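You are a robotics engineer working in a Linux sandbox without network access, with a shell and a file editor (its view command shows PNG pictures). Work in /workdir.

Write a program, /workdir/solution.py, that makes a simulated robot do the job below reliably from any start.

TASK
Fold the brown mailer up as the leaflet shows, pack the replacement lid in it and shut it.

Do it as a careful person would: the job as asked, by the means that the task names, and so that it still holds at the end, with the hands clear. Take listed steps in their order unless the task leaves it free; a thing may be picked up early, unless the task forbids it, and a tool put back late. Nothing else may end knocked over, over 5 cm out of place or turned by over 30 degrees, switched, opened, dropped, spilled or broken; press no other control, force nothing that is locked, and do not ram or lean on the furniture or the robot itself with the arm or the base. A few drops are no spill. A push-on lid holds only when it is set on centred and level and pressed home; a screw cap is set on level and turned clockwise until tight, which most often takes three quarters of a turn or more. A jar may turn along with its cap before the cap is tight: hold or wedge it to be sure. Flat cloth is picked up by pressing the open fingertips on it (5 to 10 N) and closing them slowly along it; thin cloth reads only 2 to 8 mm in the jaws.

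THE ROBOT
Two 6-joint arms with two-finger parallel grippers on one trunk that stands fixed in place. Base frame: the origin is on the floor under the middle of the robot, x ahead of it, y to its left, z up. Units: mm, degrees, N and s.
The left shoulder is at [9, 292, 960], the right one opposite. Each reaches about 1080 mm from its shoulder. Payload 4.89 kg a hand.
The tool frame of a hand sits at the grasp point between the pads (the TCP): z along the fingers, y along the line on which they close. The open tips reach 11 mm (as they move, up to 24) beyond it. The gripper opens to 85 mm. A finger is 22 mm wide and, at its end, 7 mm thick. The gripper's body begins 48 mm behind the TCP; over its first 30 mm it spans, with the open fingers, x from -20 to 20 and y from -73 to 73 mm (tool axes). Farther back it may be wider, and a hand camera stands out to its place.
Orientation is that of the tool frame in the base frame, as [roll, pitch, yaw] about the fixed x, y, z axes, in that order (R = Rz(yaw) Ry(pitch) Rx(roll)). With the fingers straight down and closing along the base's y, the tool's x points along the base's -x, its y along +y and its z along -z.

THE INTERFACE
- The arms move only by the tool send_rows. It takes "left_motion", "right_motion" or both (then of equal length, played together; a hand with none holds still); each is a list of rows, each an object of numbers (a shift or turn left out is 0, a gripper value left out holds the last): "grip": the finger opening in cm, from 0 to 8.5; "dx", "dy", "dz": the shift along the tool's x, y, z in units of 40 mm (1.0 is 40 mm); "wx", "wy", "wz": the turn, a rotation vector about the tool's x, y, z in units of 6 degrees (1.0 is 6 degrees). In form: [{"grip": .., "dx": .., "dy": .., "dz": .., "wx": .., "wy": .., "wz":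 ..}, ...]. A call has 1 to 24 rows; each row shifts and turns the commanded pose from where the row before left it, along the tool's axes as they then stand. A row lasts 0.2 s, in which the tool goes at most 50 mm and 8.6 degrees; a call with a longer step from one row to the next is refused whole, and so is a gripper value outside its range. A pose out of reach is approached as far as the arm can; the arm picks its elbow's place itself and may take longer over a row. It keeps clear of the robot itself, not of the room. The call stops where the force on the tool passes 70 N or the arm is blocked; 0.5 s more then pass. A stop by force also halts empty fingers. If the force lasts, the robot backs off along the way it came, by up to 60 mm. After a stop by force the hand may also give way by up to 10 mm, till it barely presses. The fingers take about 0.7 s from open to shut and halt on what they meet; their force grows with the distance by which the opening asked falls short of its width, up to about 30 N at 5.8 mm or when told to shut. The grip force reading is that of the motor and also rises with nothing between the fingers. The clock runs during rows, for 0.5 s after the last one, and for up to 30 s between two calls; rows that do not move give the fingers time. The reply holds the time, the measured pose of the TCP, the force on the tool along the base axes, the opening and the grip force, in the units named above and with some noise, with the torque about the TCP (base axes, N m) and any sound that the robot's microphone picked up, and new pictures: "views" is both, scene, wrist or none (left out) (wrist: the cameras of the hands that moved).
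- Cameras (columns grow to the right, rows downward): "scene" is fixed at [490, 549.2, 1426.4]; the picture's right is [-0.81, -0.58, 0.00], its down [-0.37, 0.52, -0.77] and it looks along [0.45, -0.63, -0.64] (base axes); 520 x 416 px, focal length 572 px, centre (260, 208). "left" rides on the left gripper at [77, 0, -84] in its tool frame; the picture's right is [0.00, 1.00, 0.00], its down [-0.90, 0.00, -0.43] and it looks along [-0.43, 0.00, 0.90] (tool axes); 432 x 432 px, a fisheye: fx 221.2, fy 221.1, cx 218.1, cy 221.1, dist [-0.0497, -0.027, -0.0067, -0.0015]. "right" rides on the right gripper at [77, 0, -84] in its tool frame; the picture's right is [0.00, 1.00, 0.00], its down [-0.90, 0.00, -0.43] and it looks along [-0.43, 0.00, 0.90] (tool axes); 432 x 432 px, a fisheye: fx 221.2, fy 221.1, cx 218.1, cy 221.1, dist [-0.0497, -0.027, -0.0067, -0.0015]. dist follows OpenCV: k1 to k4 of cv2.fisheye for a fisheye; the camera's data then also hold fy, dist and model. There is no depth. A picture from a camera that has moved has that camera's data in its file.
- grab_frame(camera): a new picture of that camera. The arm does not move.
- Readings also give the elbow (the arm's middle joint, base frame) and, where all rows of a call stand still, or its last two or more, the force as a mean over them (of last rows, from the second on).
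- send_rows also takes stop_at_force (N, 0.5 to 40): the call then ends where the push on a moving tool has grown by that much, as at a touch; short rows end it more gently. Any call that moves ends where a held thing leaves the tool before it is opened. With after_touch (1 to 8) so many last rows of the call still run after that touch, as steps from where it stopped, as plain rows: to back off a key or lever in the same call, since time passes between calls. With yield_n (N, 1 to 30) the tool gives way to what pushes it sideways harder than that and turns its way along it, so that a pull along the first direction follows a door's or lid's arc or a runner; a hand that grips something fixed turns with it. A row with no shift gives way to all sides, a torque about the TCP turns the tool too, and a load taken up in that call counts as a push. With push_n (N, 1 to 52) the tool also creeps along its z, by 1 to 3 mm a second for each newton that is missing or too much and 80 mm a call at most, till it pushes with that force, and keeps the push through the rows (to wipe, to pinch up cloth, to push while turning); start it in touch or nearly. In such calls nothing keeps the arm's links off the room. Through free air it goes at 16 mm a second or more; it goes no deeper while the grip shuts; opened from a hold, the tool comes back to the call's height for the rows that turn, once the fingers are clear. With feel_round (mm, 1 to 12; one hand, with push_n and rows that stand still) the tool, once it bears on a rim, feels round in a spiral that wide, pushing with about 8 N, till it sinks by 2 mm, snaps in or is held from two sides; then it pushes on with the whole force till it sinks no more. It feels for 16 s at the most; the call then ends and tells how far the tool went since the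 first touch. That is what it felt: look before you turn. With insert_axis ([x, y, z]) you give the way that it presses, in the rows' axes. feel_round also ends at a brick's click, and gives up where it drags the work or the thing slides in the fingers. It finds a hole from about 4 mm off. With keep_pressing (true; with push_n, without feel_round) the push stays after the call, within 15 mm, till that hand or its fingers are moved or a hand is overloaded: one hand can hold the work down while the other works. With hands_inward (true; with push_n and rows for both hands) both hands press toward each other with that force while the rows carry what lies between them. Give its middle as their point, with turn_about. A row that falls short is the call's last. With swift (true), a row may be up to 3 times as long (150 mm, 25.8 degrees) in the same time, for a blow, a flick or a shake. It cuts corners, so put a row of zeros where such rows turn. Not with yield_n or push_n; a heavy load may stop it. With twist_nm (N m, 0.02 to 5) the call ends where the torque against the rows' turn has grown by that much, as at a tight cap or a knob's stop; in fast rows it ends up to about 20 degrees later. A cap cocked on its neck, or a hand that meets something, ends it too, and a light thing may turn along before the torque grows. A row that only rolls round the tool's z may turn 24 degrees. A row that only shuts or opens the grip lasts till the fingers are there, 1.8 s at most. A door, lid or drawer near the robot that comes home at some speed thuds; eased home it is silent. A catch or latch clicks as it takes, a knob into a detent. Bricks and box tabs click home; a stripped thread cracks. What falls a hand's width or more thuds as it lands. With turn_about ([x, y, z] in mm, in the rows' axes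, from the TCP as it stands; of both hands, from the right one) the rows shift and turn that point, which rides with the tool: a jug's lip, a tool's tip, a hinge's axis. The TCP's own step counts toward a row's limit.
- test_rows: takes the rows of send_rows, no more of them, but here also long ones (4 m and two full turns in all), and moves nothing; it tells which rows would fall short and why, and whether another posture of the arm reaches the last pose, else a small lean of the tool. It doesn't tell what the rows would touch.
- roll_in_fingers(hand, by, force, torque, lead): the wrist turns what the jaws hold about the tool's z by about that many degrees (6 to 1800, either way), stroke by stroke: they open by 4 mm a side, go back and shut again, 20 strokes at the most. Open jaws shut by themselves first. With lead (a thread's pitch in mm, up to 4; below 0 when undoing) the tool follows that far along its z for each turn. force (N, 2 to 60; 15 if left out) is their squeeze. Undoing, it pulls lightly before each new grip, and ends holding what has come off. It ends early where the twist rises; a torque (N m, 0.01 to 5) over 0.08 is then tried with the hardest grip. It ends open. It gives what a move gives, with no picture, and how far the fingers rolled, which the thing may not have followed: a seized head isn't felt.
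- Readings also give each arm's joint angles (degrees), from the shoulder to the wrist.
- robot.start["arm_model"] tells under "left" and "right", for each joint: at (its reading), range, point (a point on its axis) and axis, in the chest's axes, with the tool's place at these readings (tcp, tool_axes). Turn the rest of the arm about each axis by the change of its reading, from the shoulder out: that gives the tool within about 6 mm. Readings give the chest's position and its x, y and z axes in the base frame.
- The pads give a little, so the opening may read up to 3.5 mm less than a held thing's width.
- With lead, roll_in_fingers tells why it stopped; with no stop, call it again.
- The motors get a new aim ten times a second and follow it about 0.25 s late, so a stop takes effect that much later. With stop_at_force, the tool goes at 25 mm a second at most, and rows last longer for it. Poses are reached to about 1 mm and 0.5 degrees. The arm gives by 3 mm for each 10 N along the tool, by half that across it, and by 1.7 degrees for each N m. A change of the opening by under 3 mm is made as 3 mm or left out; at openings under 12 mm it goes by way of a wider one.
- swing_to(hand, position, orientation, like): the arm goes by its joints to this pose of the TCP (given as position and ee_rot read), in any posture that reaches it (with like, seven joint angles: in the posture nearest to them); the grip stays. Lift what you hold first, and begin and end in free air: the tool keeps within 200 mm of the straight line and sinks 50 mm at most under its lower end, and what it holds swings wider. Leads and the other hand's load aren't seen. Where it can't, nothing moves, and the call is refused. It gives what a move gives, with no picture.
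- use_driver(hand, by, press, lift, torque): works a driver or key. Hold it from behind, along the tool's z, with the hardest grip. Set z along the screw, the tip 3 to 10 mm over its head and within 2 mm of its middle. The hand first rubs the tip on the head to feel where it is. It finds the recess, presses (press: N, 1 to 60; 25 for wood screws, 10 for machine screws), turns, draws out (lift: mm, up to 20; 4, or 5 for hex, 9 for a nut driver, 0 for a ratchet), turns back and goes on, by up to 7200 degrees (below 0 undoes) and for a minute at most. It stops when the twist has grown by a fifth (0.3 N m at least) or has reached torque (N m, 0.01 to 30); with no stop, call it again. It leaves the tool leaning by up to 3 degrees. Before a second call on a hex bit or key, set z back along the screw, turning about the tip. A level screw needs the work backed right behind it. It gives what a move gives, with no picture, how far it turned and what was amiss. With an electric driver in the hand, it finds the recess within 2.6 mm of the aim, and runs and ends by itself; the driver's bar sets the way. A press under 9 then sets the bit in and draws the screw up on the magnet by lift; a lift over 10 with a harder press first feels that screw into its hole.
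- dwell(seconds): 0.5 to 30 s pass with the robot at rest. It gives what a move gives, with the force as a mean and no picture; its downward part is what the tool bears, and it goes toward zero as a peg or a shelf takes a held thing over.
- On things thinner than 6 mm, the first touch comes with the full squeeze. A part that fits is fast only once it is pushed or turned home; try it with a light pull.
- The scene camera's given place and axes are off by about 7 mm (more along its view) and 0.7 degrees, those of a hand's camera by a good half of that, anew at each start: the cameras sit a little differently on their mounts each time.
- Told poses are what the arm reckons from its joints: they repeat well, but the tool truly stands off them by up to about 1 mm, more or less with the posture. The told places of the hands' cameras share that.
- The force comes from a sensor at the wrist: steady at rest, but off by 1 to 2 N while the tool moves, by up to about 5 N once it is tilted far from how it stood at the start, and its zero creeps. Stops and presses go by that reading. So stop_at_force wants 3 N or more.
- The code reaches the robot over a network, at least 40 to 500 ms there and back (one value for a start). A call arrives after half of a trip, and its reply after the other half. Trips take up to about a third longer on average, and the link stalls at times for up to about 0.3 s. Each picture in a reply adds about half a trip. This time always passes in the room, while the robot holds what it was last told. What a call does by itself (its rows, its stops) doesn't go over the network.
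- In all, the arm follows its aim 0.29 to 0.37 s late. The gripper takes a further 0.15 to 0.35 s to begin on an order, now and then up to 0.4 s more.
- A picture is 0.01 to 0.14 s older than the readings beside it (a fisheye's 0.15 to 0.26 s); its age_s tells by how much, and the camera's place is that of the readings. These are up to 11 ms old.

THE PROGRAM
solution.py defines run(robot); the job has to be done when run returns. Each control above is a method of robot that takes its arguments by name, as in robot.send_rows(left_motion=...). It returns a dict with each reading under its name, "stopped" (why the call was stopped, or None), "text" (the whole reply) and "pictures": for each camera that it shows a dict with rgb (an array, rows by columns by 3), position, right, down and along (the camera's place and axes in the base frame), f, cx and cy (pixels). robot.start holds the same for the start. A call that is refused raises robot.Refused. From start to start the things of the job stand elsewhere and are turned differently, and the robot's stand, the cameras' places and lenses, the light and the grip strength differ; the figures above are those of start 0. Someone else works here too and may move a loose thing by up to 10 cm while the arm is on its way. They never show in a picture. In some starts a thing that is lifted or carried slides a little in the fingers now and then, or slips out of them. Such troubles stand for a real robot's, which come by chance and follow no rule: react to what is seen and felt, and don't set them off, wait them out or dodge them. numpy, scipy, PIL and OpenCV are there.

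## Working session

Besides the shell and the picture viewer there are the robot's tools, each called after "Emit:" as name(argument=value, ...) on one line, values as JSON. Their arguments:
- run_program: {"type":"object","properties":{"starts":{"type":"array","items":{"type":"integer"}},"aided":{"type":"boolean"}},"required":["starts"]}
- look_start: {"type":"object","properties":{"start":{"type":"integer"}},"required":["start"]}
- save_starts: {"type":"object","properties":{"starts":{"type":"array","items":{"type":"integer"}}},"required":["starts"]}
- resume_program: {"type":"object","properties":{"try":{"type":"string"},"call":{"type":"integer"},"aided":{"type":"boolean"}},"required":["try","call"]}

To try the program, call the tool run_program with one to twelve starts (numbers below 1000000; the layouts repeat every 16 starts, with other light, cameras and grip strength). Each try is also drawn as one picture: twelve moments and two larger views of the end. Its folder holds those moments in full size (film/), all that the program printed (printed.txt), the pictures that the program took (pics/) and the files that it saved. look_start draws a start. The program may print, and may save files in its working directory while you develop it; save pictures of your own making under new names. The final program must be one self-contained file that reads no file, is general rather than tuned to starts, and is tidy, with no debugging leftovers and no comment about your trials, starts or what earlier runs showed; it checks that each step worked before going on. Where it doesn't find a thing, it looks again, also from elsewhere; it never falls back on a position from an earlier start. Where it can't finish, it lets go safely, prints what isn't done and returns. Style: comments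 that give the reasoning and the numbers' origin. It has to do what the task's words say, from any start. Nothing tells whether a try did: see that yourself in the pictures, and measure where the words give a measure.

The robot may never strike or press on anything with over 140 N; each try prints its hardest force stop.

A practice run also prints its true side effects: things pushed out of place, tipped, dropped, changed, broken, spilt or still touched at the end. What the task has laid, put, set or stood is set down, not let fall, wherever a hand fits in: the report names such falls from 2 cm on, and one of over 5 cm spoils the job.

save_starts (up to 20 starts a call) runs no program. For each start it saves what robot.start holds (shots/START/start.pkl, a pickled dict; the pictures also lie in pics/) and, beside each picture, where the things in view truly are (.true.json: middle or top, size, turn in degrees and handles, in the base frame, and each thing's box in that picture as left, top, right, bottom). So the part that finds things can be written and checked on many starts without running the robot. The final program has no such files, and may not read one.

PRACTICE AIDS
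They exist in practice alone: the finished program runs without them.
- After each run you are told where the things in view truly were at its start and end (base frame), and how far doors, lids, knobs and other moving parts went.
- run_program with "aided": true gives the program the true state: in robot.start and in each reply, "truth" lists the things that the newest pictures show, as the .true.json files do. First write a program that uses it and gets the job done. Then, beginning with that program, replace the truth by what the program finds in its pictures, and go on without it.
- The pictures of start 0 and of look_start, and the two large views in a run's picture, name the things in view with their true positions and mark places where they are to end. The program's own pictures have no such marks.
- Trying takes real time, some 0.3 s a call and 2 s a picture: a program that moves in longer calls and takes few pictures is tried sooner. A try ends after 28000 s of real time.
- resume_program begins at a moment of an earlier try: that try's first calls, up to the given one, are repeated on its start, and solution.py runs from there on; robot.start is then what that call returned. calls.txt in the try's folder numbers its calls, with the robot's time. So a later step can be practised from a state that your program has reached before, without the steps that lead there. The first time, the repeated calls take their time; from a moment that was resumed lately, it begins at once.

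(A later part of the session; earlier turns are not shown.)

```bash
cd /workdir; wc -l src/*; cat dev.py
```

```text
  139 src/a_geo.py
   99 src/b2_push.py
  146 src/b_motion.py
  279 src/c_vision.py
  954 src/d_job.py
 1617 total
import sys,glob,pickle
sys.path.insert(0,'/workdir')
for f in sorted(glob.glob('/workdir/src/*.py')): exec(compile(open(f).read(),f,'exec'))
np.set_printoptions(precision=1, suppress=True, linewidth=200)
def log(*a):
    with open('log.txt','a') as f: print(*a,file=f)
NAMES={'front wall':'front','back wall':'back','lid':'lid','tuck flap':'flap'}
for w,s in (('left',-1),('right',1)):
    for a,b in (('front ear','front ear'),('back ear','back ear'),('lid wing','wing'),('outer wall','outer'),('wall top','top'),('inner wall','inner')): NAMES[w+' '+a]=(b,s)
def short(k): return k if isinstance(k,str) else 'LxR'[k[1]+1]+''.join(w[0] for w in k[0].split())
def truth_of(rep):
    tr=rep.get('truth') or []
    if isinstance(tr,dict): tr=tr.get('things',[])
    return {t['name'].replace('brown mailer ',''):t for t in tr}
def true_frame(T,ang):
    A=[];Bp=[]
    for n,k in NAMES.items():
        if n not in T: continue
        par=PANELS[k][0]; ok=True; q=par
        while q!='base':
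            ok&=q in ang; q=PANELS[q][0]
        if not ok or (not isinstance(k,str) and k[0] in('front ear','back ear','wing')): continue
        A.append(on_panel(par,ang,*PANELS[k][1])[:2]); Bp.append(T[n]['pivot'][:2])
    m=T.get('brown mailer')
    if m is None and len(A)<2: return None
    y0=0
    if m: A.append([0,0]); Bp.append(m['centre'][:2]); y0=m['yaw']
    A=np.array(A);Bp=np.array(Bp,float)
    def res(v):
        r=(A@turn(Z,v[2])[:2,:2].T+v[:2]-Bp).ravel()
        return np.append(r,wrap(v[2]-y0) if m else 0)
    return Frame(*least_squares(res,[*Bp.mean(0),y0]).x)
class Dev(Job):
    quiet=(); only=()
    brief=('push from','survey','flat ','item ')
    def __init__(s,robot):
        s.T={}; s.ang={}; s.n=0; s.data=[]; s.states={}; s.recent=set(); s.k=0; s.carrying=False
        super().__init__(robot); s.note(robot.start); s.n=0
    def note(s,rep):
        s.n+=1
        T=truth_of(rep)
        for nm in ('replacement lid',):
            if nm in T and nm in s.T and np.linalg.norm(np.subtract(T[nm]['centre'],s.T[nm]['centre']))>8 and not s.carrying: log('   MOVED',nm,s.T[nm]['centre'],T[nm]['centre'])
        if 'replacement lid' in T and s.carrying==1: s.carrying=False
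        if T: s.recent|=set(T); s.T.update(T); s.fresh=T; s.ang.update({NAMES[n]:t['now'] for n,t in T.items() if n in NAMES})
        if rep.get('stopped') and 'changed by as much' not in rep['stopped'] and (s.carrying or 'held thing left' not in rep['stopped']): log('   STOP',rep['stopped'][:120])
        for l in rep.get('text','').split('\n'):
            if any(w in l.lower() for w in ('sound','click','thud','short','heard')): log('   TEXT',l[:160])
        return super().note(rep)
    def truth(s,cams=('scene','left','right')):
        T={}
        for c in cams:
            rep=s.note(s.robot.grab_frame(camera=c)); T.update(truth_of(rep))
        return T,{NAMES[n]:t['now'] for n,t in T.items() if n in NAMES}
    def mark(s,what):
        if any(q in what for q in s.quiet) or (s.only and not any(q in what for q in s.only)): return
        if any(q in what for q in s.brief): return log('#%d'%s.n,what)
        T,ang=s.truth(); f=true_frame(T,ang)
        off='' if f is None else '%s %.1f'%(s.box.into(f.origin)[:2],wrap(f.yaw-s.box.yaw))
        tl=T.get('brown mailer',{}).get('tilt',0)
        log('#%d %s: off %s%s |'%(s.n,what,off,' tilt %d z%s'%(tl,[T[k]['pivot'][2] for k in('front wall','back wall','left outer wall','right outer wall') if k in T]) if tl else ''),' '.join('%s=%.0f'%(short(k),v) for k,v in sorted(ang.items(),key=lambda kv:short(kv[0])) if abs(v)>1.5),'|',
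            ' '.join('%s F%s w%.1f'%(h.name[0],np.round(h.force).astype(int),h.read('gripper_width')) for h in s.hands.values()))
    def record(s,tag,views):
        f=true_frame({k:v for k,v in s.T.items() if k in s.recent},s.ang)
        s.data.append(dict(tag=tag,views=[(v.name,v.picture) for v in views],box=f and (*f.origin[:2],f.yaw),prior=(*s.box.origin[:2],s.box.yaw),folds=dict(s.ang),fresh=[NAMES[k] for k in s.recent if k in NAMES],item=s.T.get('replacement lid'),mounts=dict(s.mounts)))
        pickle.dump(s.data,open('data.pkl','wb'))
    def find_box(s,aims):
        s.recent=set(); prior=s.box
        try: return super().find_box(aims)
        finally:
            s.record('box',s.views); s.data[-1].update(prior=(*prior.origin[:2],prior.yaw),aims=aims,known=dict(s.aims)); pickle.dump(s.data,open('data.pkl','wb'))
    def done(s,what,new,ok):
        k=s.k
        d=s.data[-1]; f=Frame(*d['box']) if d['box'] else None
        log('#%d %s %d %s | m %s | err %s | bench %s |'%(s.n,'DONE' if ok else 'FAILED',k,what[:14],' '.join('%.2f'%f.match for f in s.fits),f and np.append(f.into(s.box.origin)[:2],wrap(s.box.yaw-f.yaw)),np.append(s.bench.into(s.box.origin)[:2],wrap(s.box.yaw-s.bench.yaw))),
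            ' '.join('%s=%.0f(%s)'%(short(n),s.folds[n],'%.0f'%s.ang[n] if n in d['fresh'] else '?') for n in new))
        s.k+=bool(ok); s.state(s.k)
    def fold(s,first):
        s.k=first
        for st in s.plan()[:first]: s.aims.update(st[3])
        if not s.views: s.views=[s.view('scene')]
        for st in s.plan()[first:]: s.carry_out(*st)
    def state(s,k):
        s.states[s.n]=dict(k=k,box=(*s.box.origin[:2],s.box.yaw),bench=(*s.bench.origin[:2],s.bench.yaw),item=(*s.item.origin[:2],s.item.yaw),m=s.m,end=s.table_end,mounts=dict(s.mounts),error=s.far.error,folds=dict(s.folds))
        pickle.dump(s.states,open('states.pkl','wb'))
    def match_arms(s):
        super().match_arms(); log('#%d READY bench'%s.n,s.bench.origin,s.bench.yaw); s.state(0)
    def restore(s,run,n):
        d=pickle.load(open(f'/workdir/runs/{run}/states.pkl','rb'))[n]
        s.box,s.bench,s.item=(Frame(*d[k]) for k in('box','bench','item')); s.m=d['m']; s.table_end=d.get('end',830 if s.bench.yaw<-60 else 380); s.mounts=d['mounts']; s.far.error=d['error']; s.folds=d['folds']; s.far.sync(); s.n=n; s.to_do=['']*20
        return d['k']
    def carry_item(s,*a):
        s.carrying=2; super().carry_item(*a); s.carrying=1
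    def pack_item(s):
        super().pack_item(); t=s.T['replacement lid']; f=true_frame(s.T,s.ang)
        log('   packed',f.into([*t['centre']])[:2],round(wrap(t['yaw']-f.yaw)))
    def confirm_box(s,h): s.last_look('box',h)
    def confirm_item(s,h): s.last_look('item',h)
    def last_look(s,what,h):
        v=s.view(s.hands[h].name); s.looks=getattr(s,'looks',[])
        s.looks.append(dict(what=what,k=s.k,view=(v.name,v.picture,v.mount),box=(*s.box.origin[:2],s.box.yaw),folds=dict(s.folds),item=(*s.item.origin[:2],s.item.yaw)))
        pickle.dump(s.looks,open('looks.pkl','wb'))
    def item_off(s):
        t=s.T.get('replacement lid')
        if not t: return None
        f=Frame(*t['centre'][:2],t['yaw']).moved(7); return np.append(f.into(s.item.origin)[:2],wrap(s.item.yaw-f.yaw))
    def find_item(s):
        r=super().find_item(); log('   item',s.item_off(),'at',s.bench.into(s.item.origin)[:2]); return r
    def measure_item(s,h):
        r=super().measure_item(h)
        if not r: log('   meas',r,s.item_off())
        return r
def probe(j,hand,tip,R,w=0):
    p,R0=hand.aim; Re=j.box.axes@R; pe=j.box.out(tip)-Re[:,2]*tip_length(w)
    row=dict(zip(('dx','dy','dz','wx','wy','wz'),map(float,[*R0.T@(pe-p)/40,*np.degrees(Rotation.from_matrix(R0.T@Re).as_rotvec())/6])))
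    return j.robot.test_rows(**{hand.name+'_motion':[row]})['text'],pe,Re
```

```bash
cd /workdir; cat src/d_job.py | head -420
```

```text
# ---------------------------------------------------------------- the job

BENCH_DEPTH = 35.0  # the base's middle lies this far behind the table's edge, so that 22 mm of the side walls overhang
SHUTTING_DEPTH = 36.0  # for packing and shutting the box is slid this much further in, wholly onto the table
ITEM_WIDTH = 59.0


class Job:
    def __init__(self, robot):
        self.robot, self.readings, self.box = robot, dict(robot.start), Frame()
        self.hands = {-1: Hand(self, 'left'), 1: Hand(self, 'right')}
        self.m = -1  # the side of the arm that is nearer to the work
        self.bench = self.item = self.gap_to_clutter = None
        self.table_end = np.inf  # from the bench, on the far arm's side
        self.aims, self.folds, self.views, self.clicks, self.to_do = {}, {}, [], 0, []
        self.mounts = {camera: np.zeros(6) for camera in ('scene', 'left', 'right')}

    def note(self, reply):
        self.clicks += sum(line.count('click') for line in reply.get('text', '').splitlines() if line.startswith('heard'))
        self.readings.update(reply)
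        return reply

    def mark(self, what):
        pass

    @property
    def near(self):
        return self.hands[self.m]

    @property
    def far(self):
        return self.hands[-self.m]

    def arm_base(self, s):
        """The place of the arm's first, upright axis."""
        return vec(*self.robot.start['arm_model'][self.hands[s].name]['point'][0][:2], TABLE)

    def reach(self, s, point):
        return np.linalg.norm(np.asarray(point)[..., :2] - self.arm_base(s)[:2], axis=-1)

    def nearest_arm(self, point):
        return min(self.hands, key=lambda s: self.reach(s, point))

    def toward_arm(self, s, point):
        return unit((self.box.into(self.arm_base(s)) - point) * [1, 1, 0])

    def room(self, s, x):
        """How much nearer hand s may go from that bench x to the table's end, where a wall may stand.

        The gripper is 75 mm to either side; the far arm's forearm runs 180 mm further out than its hand.
        """
        return self.table_end + self.m * x - (80 if s == self.m else 190)

    def rest(self, s):
        """Takes a hand up and out of the other's way."""
        base = self.arm_base(s)
        way = turn(Z, -35 * s) @ unit(self.bench.origin - base) if s == self.m else turn(Z, 10 * s) @ self.bench.axes[:, 1]
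        place = self.box.into(base + 510 * way)
        self.hands[s].travel((place + 280 * Z, leaning(0, Y, self.toward_arm(s, place))))

    # ------------------------------------------------------------ looking

    def view(self, camera):
        picture = self.note(self.robot.grab_frame(camera=camera))['pictures'][camera]
        error = self.far.error if camera == self.far.name else 0
        return View(camera, {**picture, 'position': picture['position'] - error}, self.mounts[camera])

    def look(self, s, eye, target, side):
        """A picture from eye; the tool points along the line of sight, which keeps the fingers off the target."""
        hand, z = self.hands[s], unit(target - eye)
        x = unit(side - z * (side @ z))
        hand.travel((eye - 77 * x + (84 + tip_length(0)) * z, np.column_stack([x, np.cross(z, x), z]), 0))
        self.note(self.robot.dwell(seconds=0.5))  # a picture is up to 0.26 s older than its camera's place
        return self.view(hand.name)

    def look_down(self, s, point, height=350, turned=0):
        """From straight above a point, or as near to that as the arm gets with ease."""
        toward, far = self.toward_arm(s, point), self.reach(s, self.box.out(point))
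        eye, side = vec(*point[:2], height) + toward * (far - np.clip(far, 360, 900 - 0.38 * height)), turn(Z, turned) @ toward
        lacking = max(-self.room(s, self.bench.into(self.box.out(eye - 77 * side))[0]), 0)
        eye += lacking * self.m * self.bench.axes[:, 0] @ self.box.axes
        return self.look(s, eye, eye - Z, side)

    def look_at_box(self, from_behind):
        """Slanting pictures from above the box's left and right; only from behind does a lid that is just ajar show."""
        views = [self.look(self.m, vec(x * self.m, 0, 372), vec(0, 10, 60), -Y) for x in (-130, 170)]
        if from_behind:
            views.append(self.look(self.m, vec(self.m * 40, 160, 235), vec(self.m * 40, 90, 0), self.m * X))
        return views

    def survey(self):
        """Finds the blank and the table's edge, and shares out the arms' roles."""
        views = [View(*named) for named in self.robot.start['pictures'].items()]
        for rise, turned in ((100, 0), (0, 60), (0, -120), (0, 60)):
            box, score = search_blank(views, (500, 0), 1100)
            edge = table_edge(views, box.out([*MIDDLE, 0])) if score > 0.8 else None
            if edge:
                break
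            for hand in self.hands.values():
                hand.travel((hand.tip + rise * Z, turn(Z, turned) @ hand.axes))
            views = [self.view(camera) for camera in self.mounts]
        else:
            raise Trouble('the blank was not found on the table')
        self.box = box
        self.m = 1 if edge.into(self.arm_base(1) - self.arm_base(-1) + edge.origin)[1] > 100 else -1
        self.choose_bench(edge)
        self.rest(-self.m)
        views = [self.look_down(self.m, vec(*MIDDLE, 0), *how) for how in ((400, 0), (300, -80), (260, 80))]
        fit = Fit(views, search_blank(views[-1:], self.box.origin, 400)[0], calibrate=True)
        self.mark(f'survey {fit.match:.2f} {fit.mount}')
        if fit.match > 0.6:
            self.mounts[self.near.name] = fit.mount
        self.find_flat_blank()
        views = [View(view.name, view.picture, self.mounts[view.name]) for view in views]
        self.gap_to_clutter = clutter_map(views, self.box, self.bench)
        self.table_end = table_end(views, self.bench, -self.m)
        self.mark(f'survey end {self.table_end}')

    def match_arms(self):
        """Each arm reckons its place 1 to 3 mm wrong; the far one learns the difference from its own view of the blank."""
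        self.find_box({})
        s, target = -self.m, vec(0, 20, 0)
        toward = self.toward_arm(s, target)
        aside = toward * np.clip(self.reach(s, self.box.origin) - 740, 0, 200)
        fit = Fit([self.look(s, target + aside + height * Z, target, turn(Z, turned) @ toward)
                   for height, turned in ((330, 0), (300, -70), (260, 70))], self.box, calibrate=True)
        self.mark(f'survey far {fit.match:.2f} {fit.box.origin - self.box.origin} {fit.mount}')
        if fit.match > 0.6 and np.linalg.norm(fit.box.origin - self.box.origin) < 7:
            self.far.error, self.mounts[self.far.name] = fit.box.origin - self.box.origin, fit.mount
            self.far.sync()
        self.rest(s)

    def find_box(self, aims):
        """Measures the box's pose and folds; True if these have come to aims, {fold: (angle, tolerance)}."""
        known = {**self.aims, **aims}
        doubts = {name: tolerance / 2 for name, (_, tolerance) in known.items()}
        # The step may have worked in part, or not at all.
        guesses = [{name: share * angle + (1 - share) * self.aims.get(name, [0])[0] for name, (angle, _) in known.items()}
                   for share in ((1, 0.65, 0.3, 0) if aims else (1,))]
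        for enough in (0.75, 0.7, 0.6):
            self.views = self.look_at_box(from_behind=known.get('lid', [0])[0] > 80)
            fits = [Fit(self.views, self.box, folds, doubts) for folds in guesses]
            self.fits = fits  # DEV
            fit = max(fits, key=lambda f: f.match + 0.03 * (f is fits[0]))
            if fit.match > enough:
                self.box, self.folds = fit.box, fit.folds
                self.rest(self.m)
                return all(abs(fit.folds[name] - angle) < tolerance for name, (angle, tolerance) in aims.items())
            self.mark(f'trouble lost {fit.match:.2f}')
            fits = [Fit(self.views, search_box(self.views, self.box, folds), folds, doubts) for folds in guesses[::3]]
            self.box = max(fits + [fit], key=lambda f: f.match).box
        raise Trouble('the box is not seen as it should be')

    def confirm_box(self, s):
        pass

    def confirm_item(self, s):
        pass

    def choose_bench(self, edge):
        """The working place: at the table's edge, well between the arms, some 530 mm from the nearer one's axis."""
        (x, y, _), far = edge.into(self.arm_base(self.m)), edge.into(self.arm_base(-self.m))
        aside = np.clip(np.sqrt(max(530 ** 2 - (BENCH_DEPTH - y) ** 2, 0)), 175, abs(far[0] - x) - 175)
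        self.bench = edge.moved(x - self.m * aside, BENCH_DEPTH)

    def find_flat_blank(self):
        """Measures the blank and, in the same picture, the table's edge."""
        for height, turned in ((350, 0), (350, 0), (420, 60), (420, -60)):
            view = self.look_down(self.m, vec(*MIDDLE, 0), height, turned)
            fit = Fit([view], search_blank([view], self.box.origin, 400)[0])
            self.mark(f'flat {fit.match:.2f}')
            if fit.match > 0.7:
                self.box = fit.box
                edge = table_edge([view], self.box.out([*MIDDLE, 0]))
                if edge and abs(wrap(edge.yaw - self.bench.yaw)) < 3:
                    self.choose_bench(edge)
                return
            box, score = search_blank([view, self.view('scene')], (500, 0), 1100)
            if score > 0.8:
                self.box = box
        raise Trouble('the blank was lost from sight')

    def find_item(self):
        """Finds the replacement lid anywhere along the table; gives the arm that has then measured it from close by."""
        def possible(points):
            x, y, _ = np.moveaxis(self.bench.into(points), -1, 0)
            on_table = (y > -BENCH_DEPTH - 10) & (-self.m * x < self.table_end + 30)
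            return on_table & np.all([np.linalg.norm(points - decoy, axis=-1) > 50 for decoy in decoys], 0)

        views = [self.view(camera) for camera in self.mounts]
        for x, turned in ((-200, 0), (250, 0), (-550, 60), (0, 60), (None, None)):
            decoys = []
            while len(decoys) < 3:
                self.item, score = max((search_item(view, self.box.origin, 900, 4, possible) for view in views),
                                       key=lambda found: found[1])
                self.mark(f'item {score:.2f}')
                if score < 1.1:
                    break
                s = self.nearest_arm(self.item.origin)
                if self.measure_item(s):
                    return s
                self.rest(s)
                decoys.append(self.item.origin)
            if x is not None:
                point = self.box.into(self.bench.out([self.m * max(x, -self.table_end), 120, 0]))
                s = self.nearest_arm(self.box.out(point))
                self.rest(-s)
                views = [self.look_down(s, point, 420, turned)]
                self.rest(s)
                views.append(self.view('scene'))
        raise Trouble('the replacement lid was not found')

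    def measure_item(self, s):
        """True if two close pictures agree on the lid's place; the fingers stay on the bench's side of it."""
        point, found = self.box.into(self.item.origin), []
        self.rest(-s)
        for turned in (80 * np.sign(self.bench.into(self.item.origin)[0]), 0):
            item, score = search_item(self.look_down(s, point, 340, turned), self.item.origin, 200, 2)
            self.mark(f'item close {score:.2f}')
            if score < 1.3:
                return False
            found.append(item)
        self.item = item.moved(*item.into(found[0].origin)[:2] / 2)
        return np.linalg.norm(found[0].origin - item.origin) < 20

    # ------------------------------------------------------------ bringing the blank to the table's edge

    def box_on_bench(self):
        return vec(*self.bench.into(self.box.origin)[:2], wrap(self.box.yaw - self.bench.yaw))

    def place_blank(self):
        """Pushes the blank by its edges until it lies at the bench frame."""
        bases = {s: self.bench.into(self.arm_base(s))[:2] for s in self.hands}
        item, slack, useless = self.bench.into(self.item.origin)[:2], 1.0, np.zeros(len(PUSHES), bool)
        for _ in range(22):
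            pose = self.box_on_bench()
            self.mark(f'push from {pose}')
            if abs(pose[0]) < 14 and abs(pose[1]) + 2.4 * abs(pose[2]) < 5.5:
                return
            # The blank keeps its distance from other things, or at least comes no nearer to them.
            item_room = min(65.0, gap_to_blank(pose, item) - 3)
            clutter_room = min(25.0, self.gap_to_clutter(carried(pose, RIM)).min())

            def fingers(start):
                return carried(start, PUSH_POINTS), carried(chained(start, PUSH_STEPS[:, 1]), PUSH_POINTS)

            def reaches(s, start):
                ends = np.array(fingers(start))
                far = np.linalg.norm(ends - bases[s], axis=-1)
                return ((far > 340) & (far < 900) & (self.room(s, ends[..., 0]) > 0)).all(0)

            def allowed(start):
                poses, (first, last) = chained(start, PUSH_STEPS), fingers(start)
                fine = self.gap_to_clutter(carried(poses[..., None, :], RIM)).min(-1) >= clutter_room
                fine &= carried(poses, MIDDLE)[..., 1] > 60 - BENCH_DEPTH  # well short of tipping off the table
                fine &= gap_to_blank(poses, item) > item_room
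                # A fingertip that works below the table top must not meet the table's edge.
                on_or_off = (first[:, 1] > 15 - BENCH_DEPTH) | (np.maximum(first, last)[:, 1] < -30 - BENCH_DEPTH)
                free = (np.linalg.norm(first - item, axis=-1) > 80) & (self.gap_to_clutter(first) > 50)
                return fine.all(-1) & on_or_off & free & ~useless & (reaches(1, start) | reaches(-1, start))

            i = plan_push(pose, allowed)
            if i is None:
                break
            (edge, skew, length), before = PUSHES[i], self.box
            if reaches(self.m, pose)[i]:
                self.push_blank(self.m, edge, skew, length + slack)
            else:
                self.rest(self.m)
                self.push_blank(-self.m, edge, skew, length + slack)
                self.rest(-self.m)
            self.box = self.box.moved(*PUSH_STEPS[i, 1])
            self.find_flat_blank()
            gone = (before.into(self.box.out([*edge[:2], 0]))[:2] - edge[:2]) @ heading(edge[2])
            if length < 10:  # what a short push fell short by is added to the next
                slack = np.clip(slack + 0.6 * (length - gone), 0, 5)
            else:  # an edge at which a push came to nothing is left alone until another has moved the blank
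                useless = (useless | (PUSH_POINTS == edge[:2]).all(1)) & (gone < 0.3 * length)
        raise Trouble('the blank could not be slid to the edge of the table')

    def push_blank(self, s, edge, skew, length):
        hand, point, inward = self.hands[s], vec(*edge[:2], 0.4), vec(*heading(edge[2]), 0)
        if self.bench.into(self.box.out(point))[1] < -BENCH_DEPTH:
            point[2] = -7  # overhanging card droops
        # One of the shut fingers' four flat sides faces the edge: the one that leaves the camera toward the arm.
        k = max(range(4), key=lambda k: turn(Z, 90 * k) @ inward @ self.toward_arm(s, point))
        R = leaning(0, Y, turn(Z, 90 * k) @ inward)
        tip = point - inward * (6.5 if k % 2 else 11)
        start = tip - 9 * inward
        hand.travel((start + 110 * Z, R, 0), (start + 48 * Z, R))
        if hand.feel(-48 * Z, 3) and hand.true_tip[2] > start[2] + 1.4:
            hand.shift(110 * Z, 30)  # it has come down on the blank, which is not where it was
            return
        way = [(tip, R)]
        for n in steps(0, length, 12)[1:]:
            step = slide(edge, skew, n)
            way.append((np.append(carried(step, tip), tip[2]), turn(Z, step[2]) @ R))
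        hand.work(way, 8, 3)
        end, R = way[-1]
        clear = end - 5 * turn(Z, step[2]) @ inward
        hand.work([(clear, R), (clear + 110 * Z, R)], 30)

    # ------------------------------------------------------------ the replacement lid

    def take_item(self, s, lean, ways):
        """Takes the lid by its round wall, with the hand leant toward the first of ways that the lever does not block.

        Gives the middle of its outline in the tool's axes, or None.
        """
        hand, middle = self.hands[s], self.box.into(self.item.origin)
        lever = turn(Z, self.item.yaw - self.box.yaw) @ -X
        way = next(w for w in ways if abs(w @ lever) > 0.6)  # it blocks 74 degrees of them
        R = leaning(lean, way, way)
        tip = middle + (3 + 11 * np.sin(np.radians(lean))) * Z - way * 8 * np.tan(np.radians(lean))
        hand.travel((vec(*tip[:2], 220), R, 85), (tip + 45 * Z, R))
        self.confirm_item(s)
        if not hand.feel(-45 * Z, 4) or hand.true_tip[2] < tip[2] + 3:
            hand.work([(tip, R, ITEM_WIDTH - 7)] * 6)
            self.mark(f'item gripped {hand.read("gripper_width")}')
            if self.holds_item(s):
                return R.T @ (middle + 5 * lever - tip)
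        self.release_item(s)
        return None

    def holds_item(self, s):
        return abs(self.hands[s].read('gripper_width') - ITEM_WIDTH + 1) < 3.5

    def release_item(self, s, opening=85):
        hand = self.hands[s]
        hand.work([(hand.tip, hand.axes, opening)] * 4)
        hand.sync()
        hand.shift(-90 * hand.axes[:, 2], 25)

    def carry_item(self, s, way, opening=85):
        """Carries the lid along way, which ends just above its place, and sets it down, unless it slips out."""
        hand = self.hands[s]
        hand.follow(way, 15, 5, carrying=True)
        if self.holds_item(s):
            hand.feel(-(hand.tip[2] + 2) * Z, 3)
        self.mark(f'item carried {self.holds_item(s)}')
        self.release_item(s, opening)

    def park_item(self):
        """Sets the lid aside if it lies where the blank has to go; True if it had to."""
        for tries in range(5):
            s = self.find_item()
            hand, item = self.hands[s], self.bench.into(self.item.origin)[:2]
            if depth_in_blank(item) < 0 and gap_to_blank(np.zeros(3), item) > 100:
                self.rest(s)
                return tries > 0
            ahead = self.toward_arm(s, self.box.into(self.item.origin))
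            held = self.take_item(s, 0, [turn(Z, self.m * a) @ ahead for a in (0, -15, 15, -30, 30, 45)])
            if held is not None:
                x = self.box_on_bench()[0]
                side = -np.sign(x) if abs(x) > 50 else np.sign(item[0])  # away from where the blank comes
                tip = self.box.into(self.bench.out([side * 218, 283, 0])) - hand.axes @ held
                self.carry_item(s, [(p + 14 * Z, hand.axes) for p in (hand.tip, tip)])
            self.rest(s)
            self.find_flat_blank()
        raise Trouble('the replacement lid could not be set aside')

    # ------------------------------------------------------------ folding

    def hold_base(self, s, x, y, R, force=32):
        """Sets the shut fingers on the base panel and keeps it pressed to the table."""
        hand = self.hands[s]
        tip = vec(x, y, CARD - (finger_points(0) @ R.T)[:, 2].min())
        hand.travel((tip + 8 * Z - 110 * R[:, 2], R, 0))
        self.confirm_box(s)
        hand.travel((tip + 8 * Z, R))
        if not hand.feel(-16 * Z, 4):
            raise Trouble('the base panel was not felt')
        hand.press(force)

    def let_go_base(self, s):
        hand = self.hands[s]
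        hand.shift(-22 * hand.pressing_way(), 5)
        hand.sync()
        hand.shift(-110 * hand.axes[:, 2], 30)
        self.rest(s)

    def sweep(self, s, name, way, back_to):
        """Folds a panel along the poses of way, holds it while the crease sets and eases it back."""
        if self.hands[s].follow(way, stop_at_force=9):  # a crease alone resists with 3 N at most
            raise Trouble(f'the {name} jammed')
        self.note(self.robot.dwell(seconds=9))
        self.mark(f'{name} held')
        self.hands[s].work(way[:back_to:-1], 15)

    def overfold(self, s, name, R, x, y, first, last):
        """Folds the front or back wall far past upright, so that it springs back to upright.

        From 135 degrees on the ears bear on the side walls and have to be bent back.  That takes some 20 N,
        under which the arm gives, so the last part goes by the measured pose.
        """
        hand, angles = self.hands[s], steps(first, last, 6)
        way = [(pushing(name, {name: a}, R, x, y), R) for a in angles]
        hand.work(way)
        down = placed(name, {name: last})[0] @ Z
        for _ in range(6):
            missing = min((way[-1][0] - hand.true_tip) @ down, 0.4 * (30 + hand.force @ down))
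            hand.work([(hand.tip + 0.7 * missing * down, R)] * 8, 3)
        self.mark(f'{name} held {hand.true_tip} {way[-1][0]}')
        return [pose for pose, a in zip(way, angles) if a > 72][::-1]

    def pinch_flap(self, x):
        """Gets the flap, which lies flat on the table, upright between the fingers; False if it slipped away."""
        hand, R = self.near, leaning(7, Y, self.m * X)  # at 7 degrees the inner finger clears the card
        crease, outward = vec(x, FLAP_Y, 0), R[:, 1] * np.sign(R[1, 1])

        def arc(start, angle, rise):
            """The flap's edge sticks to the pad, so the hand has to go round the crease with it."""
            arm = vec(0, FLAP_END - FLAP_Y, 0) if rise else start + hand.opening / 2 * outward - crease
            arm = turn(X, rise) @ arm
            hand.work([(start + turn(X, a) @ arm - arm, R) for a in steps(0, angle, 5)], 2)

        # First the very tip, riding on the table, lifts the edge and leaves the flap ajar.
        start = vec(x, FLAP_END + 7, 8) - 15 * outward
```

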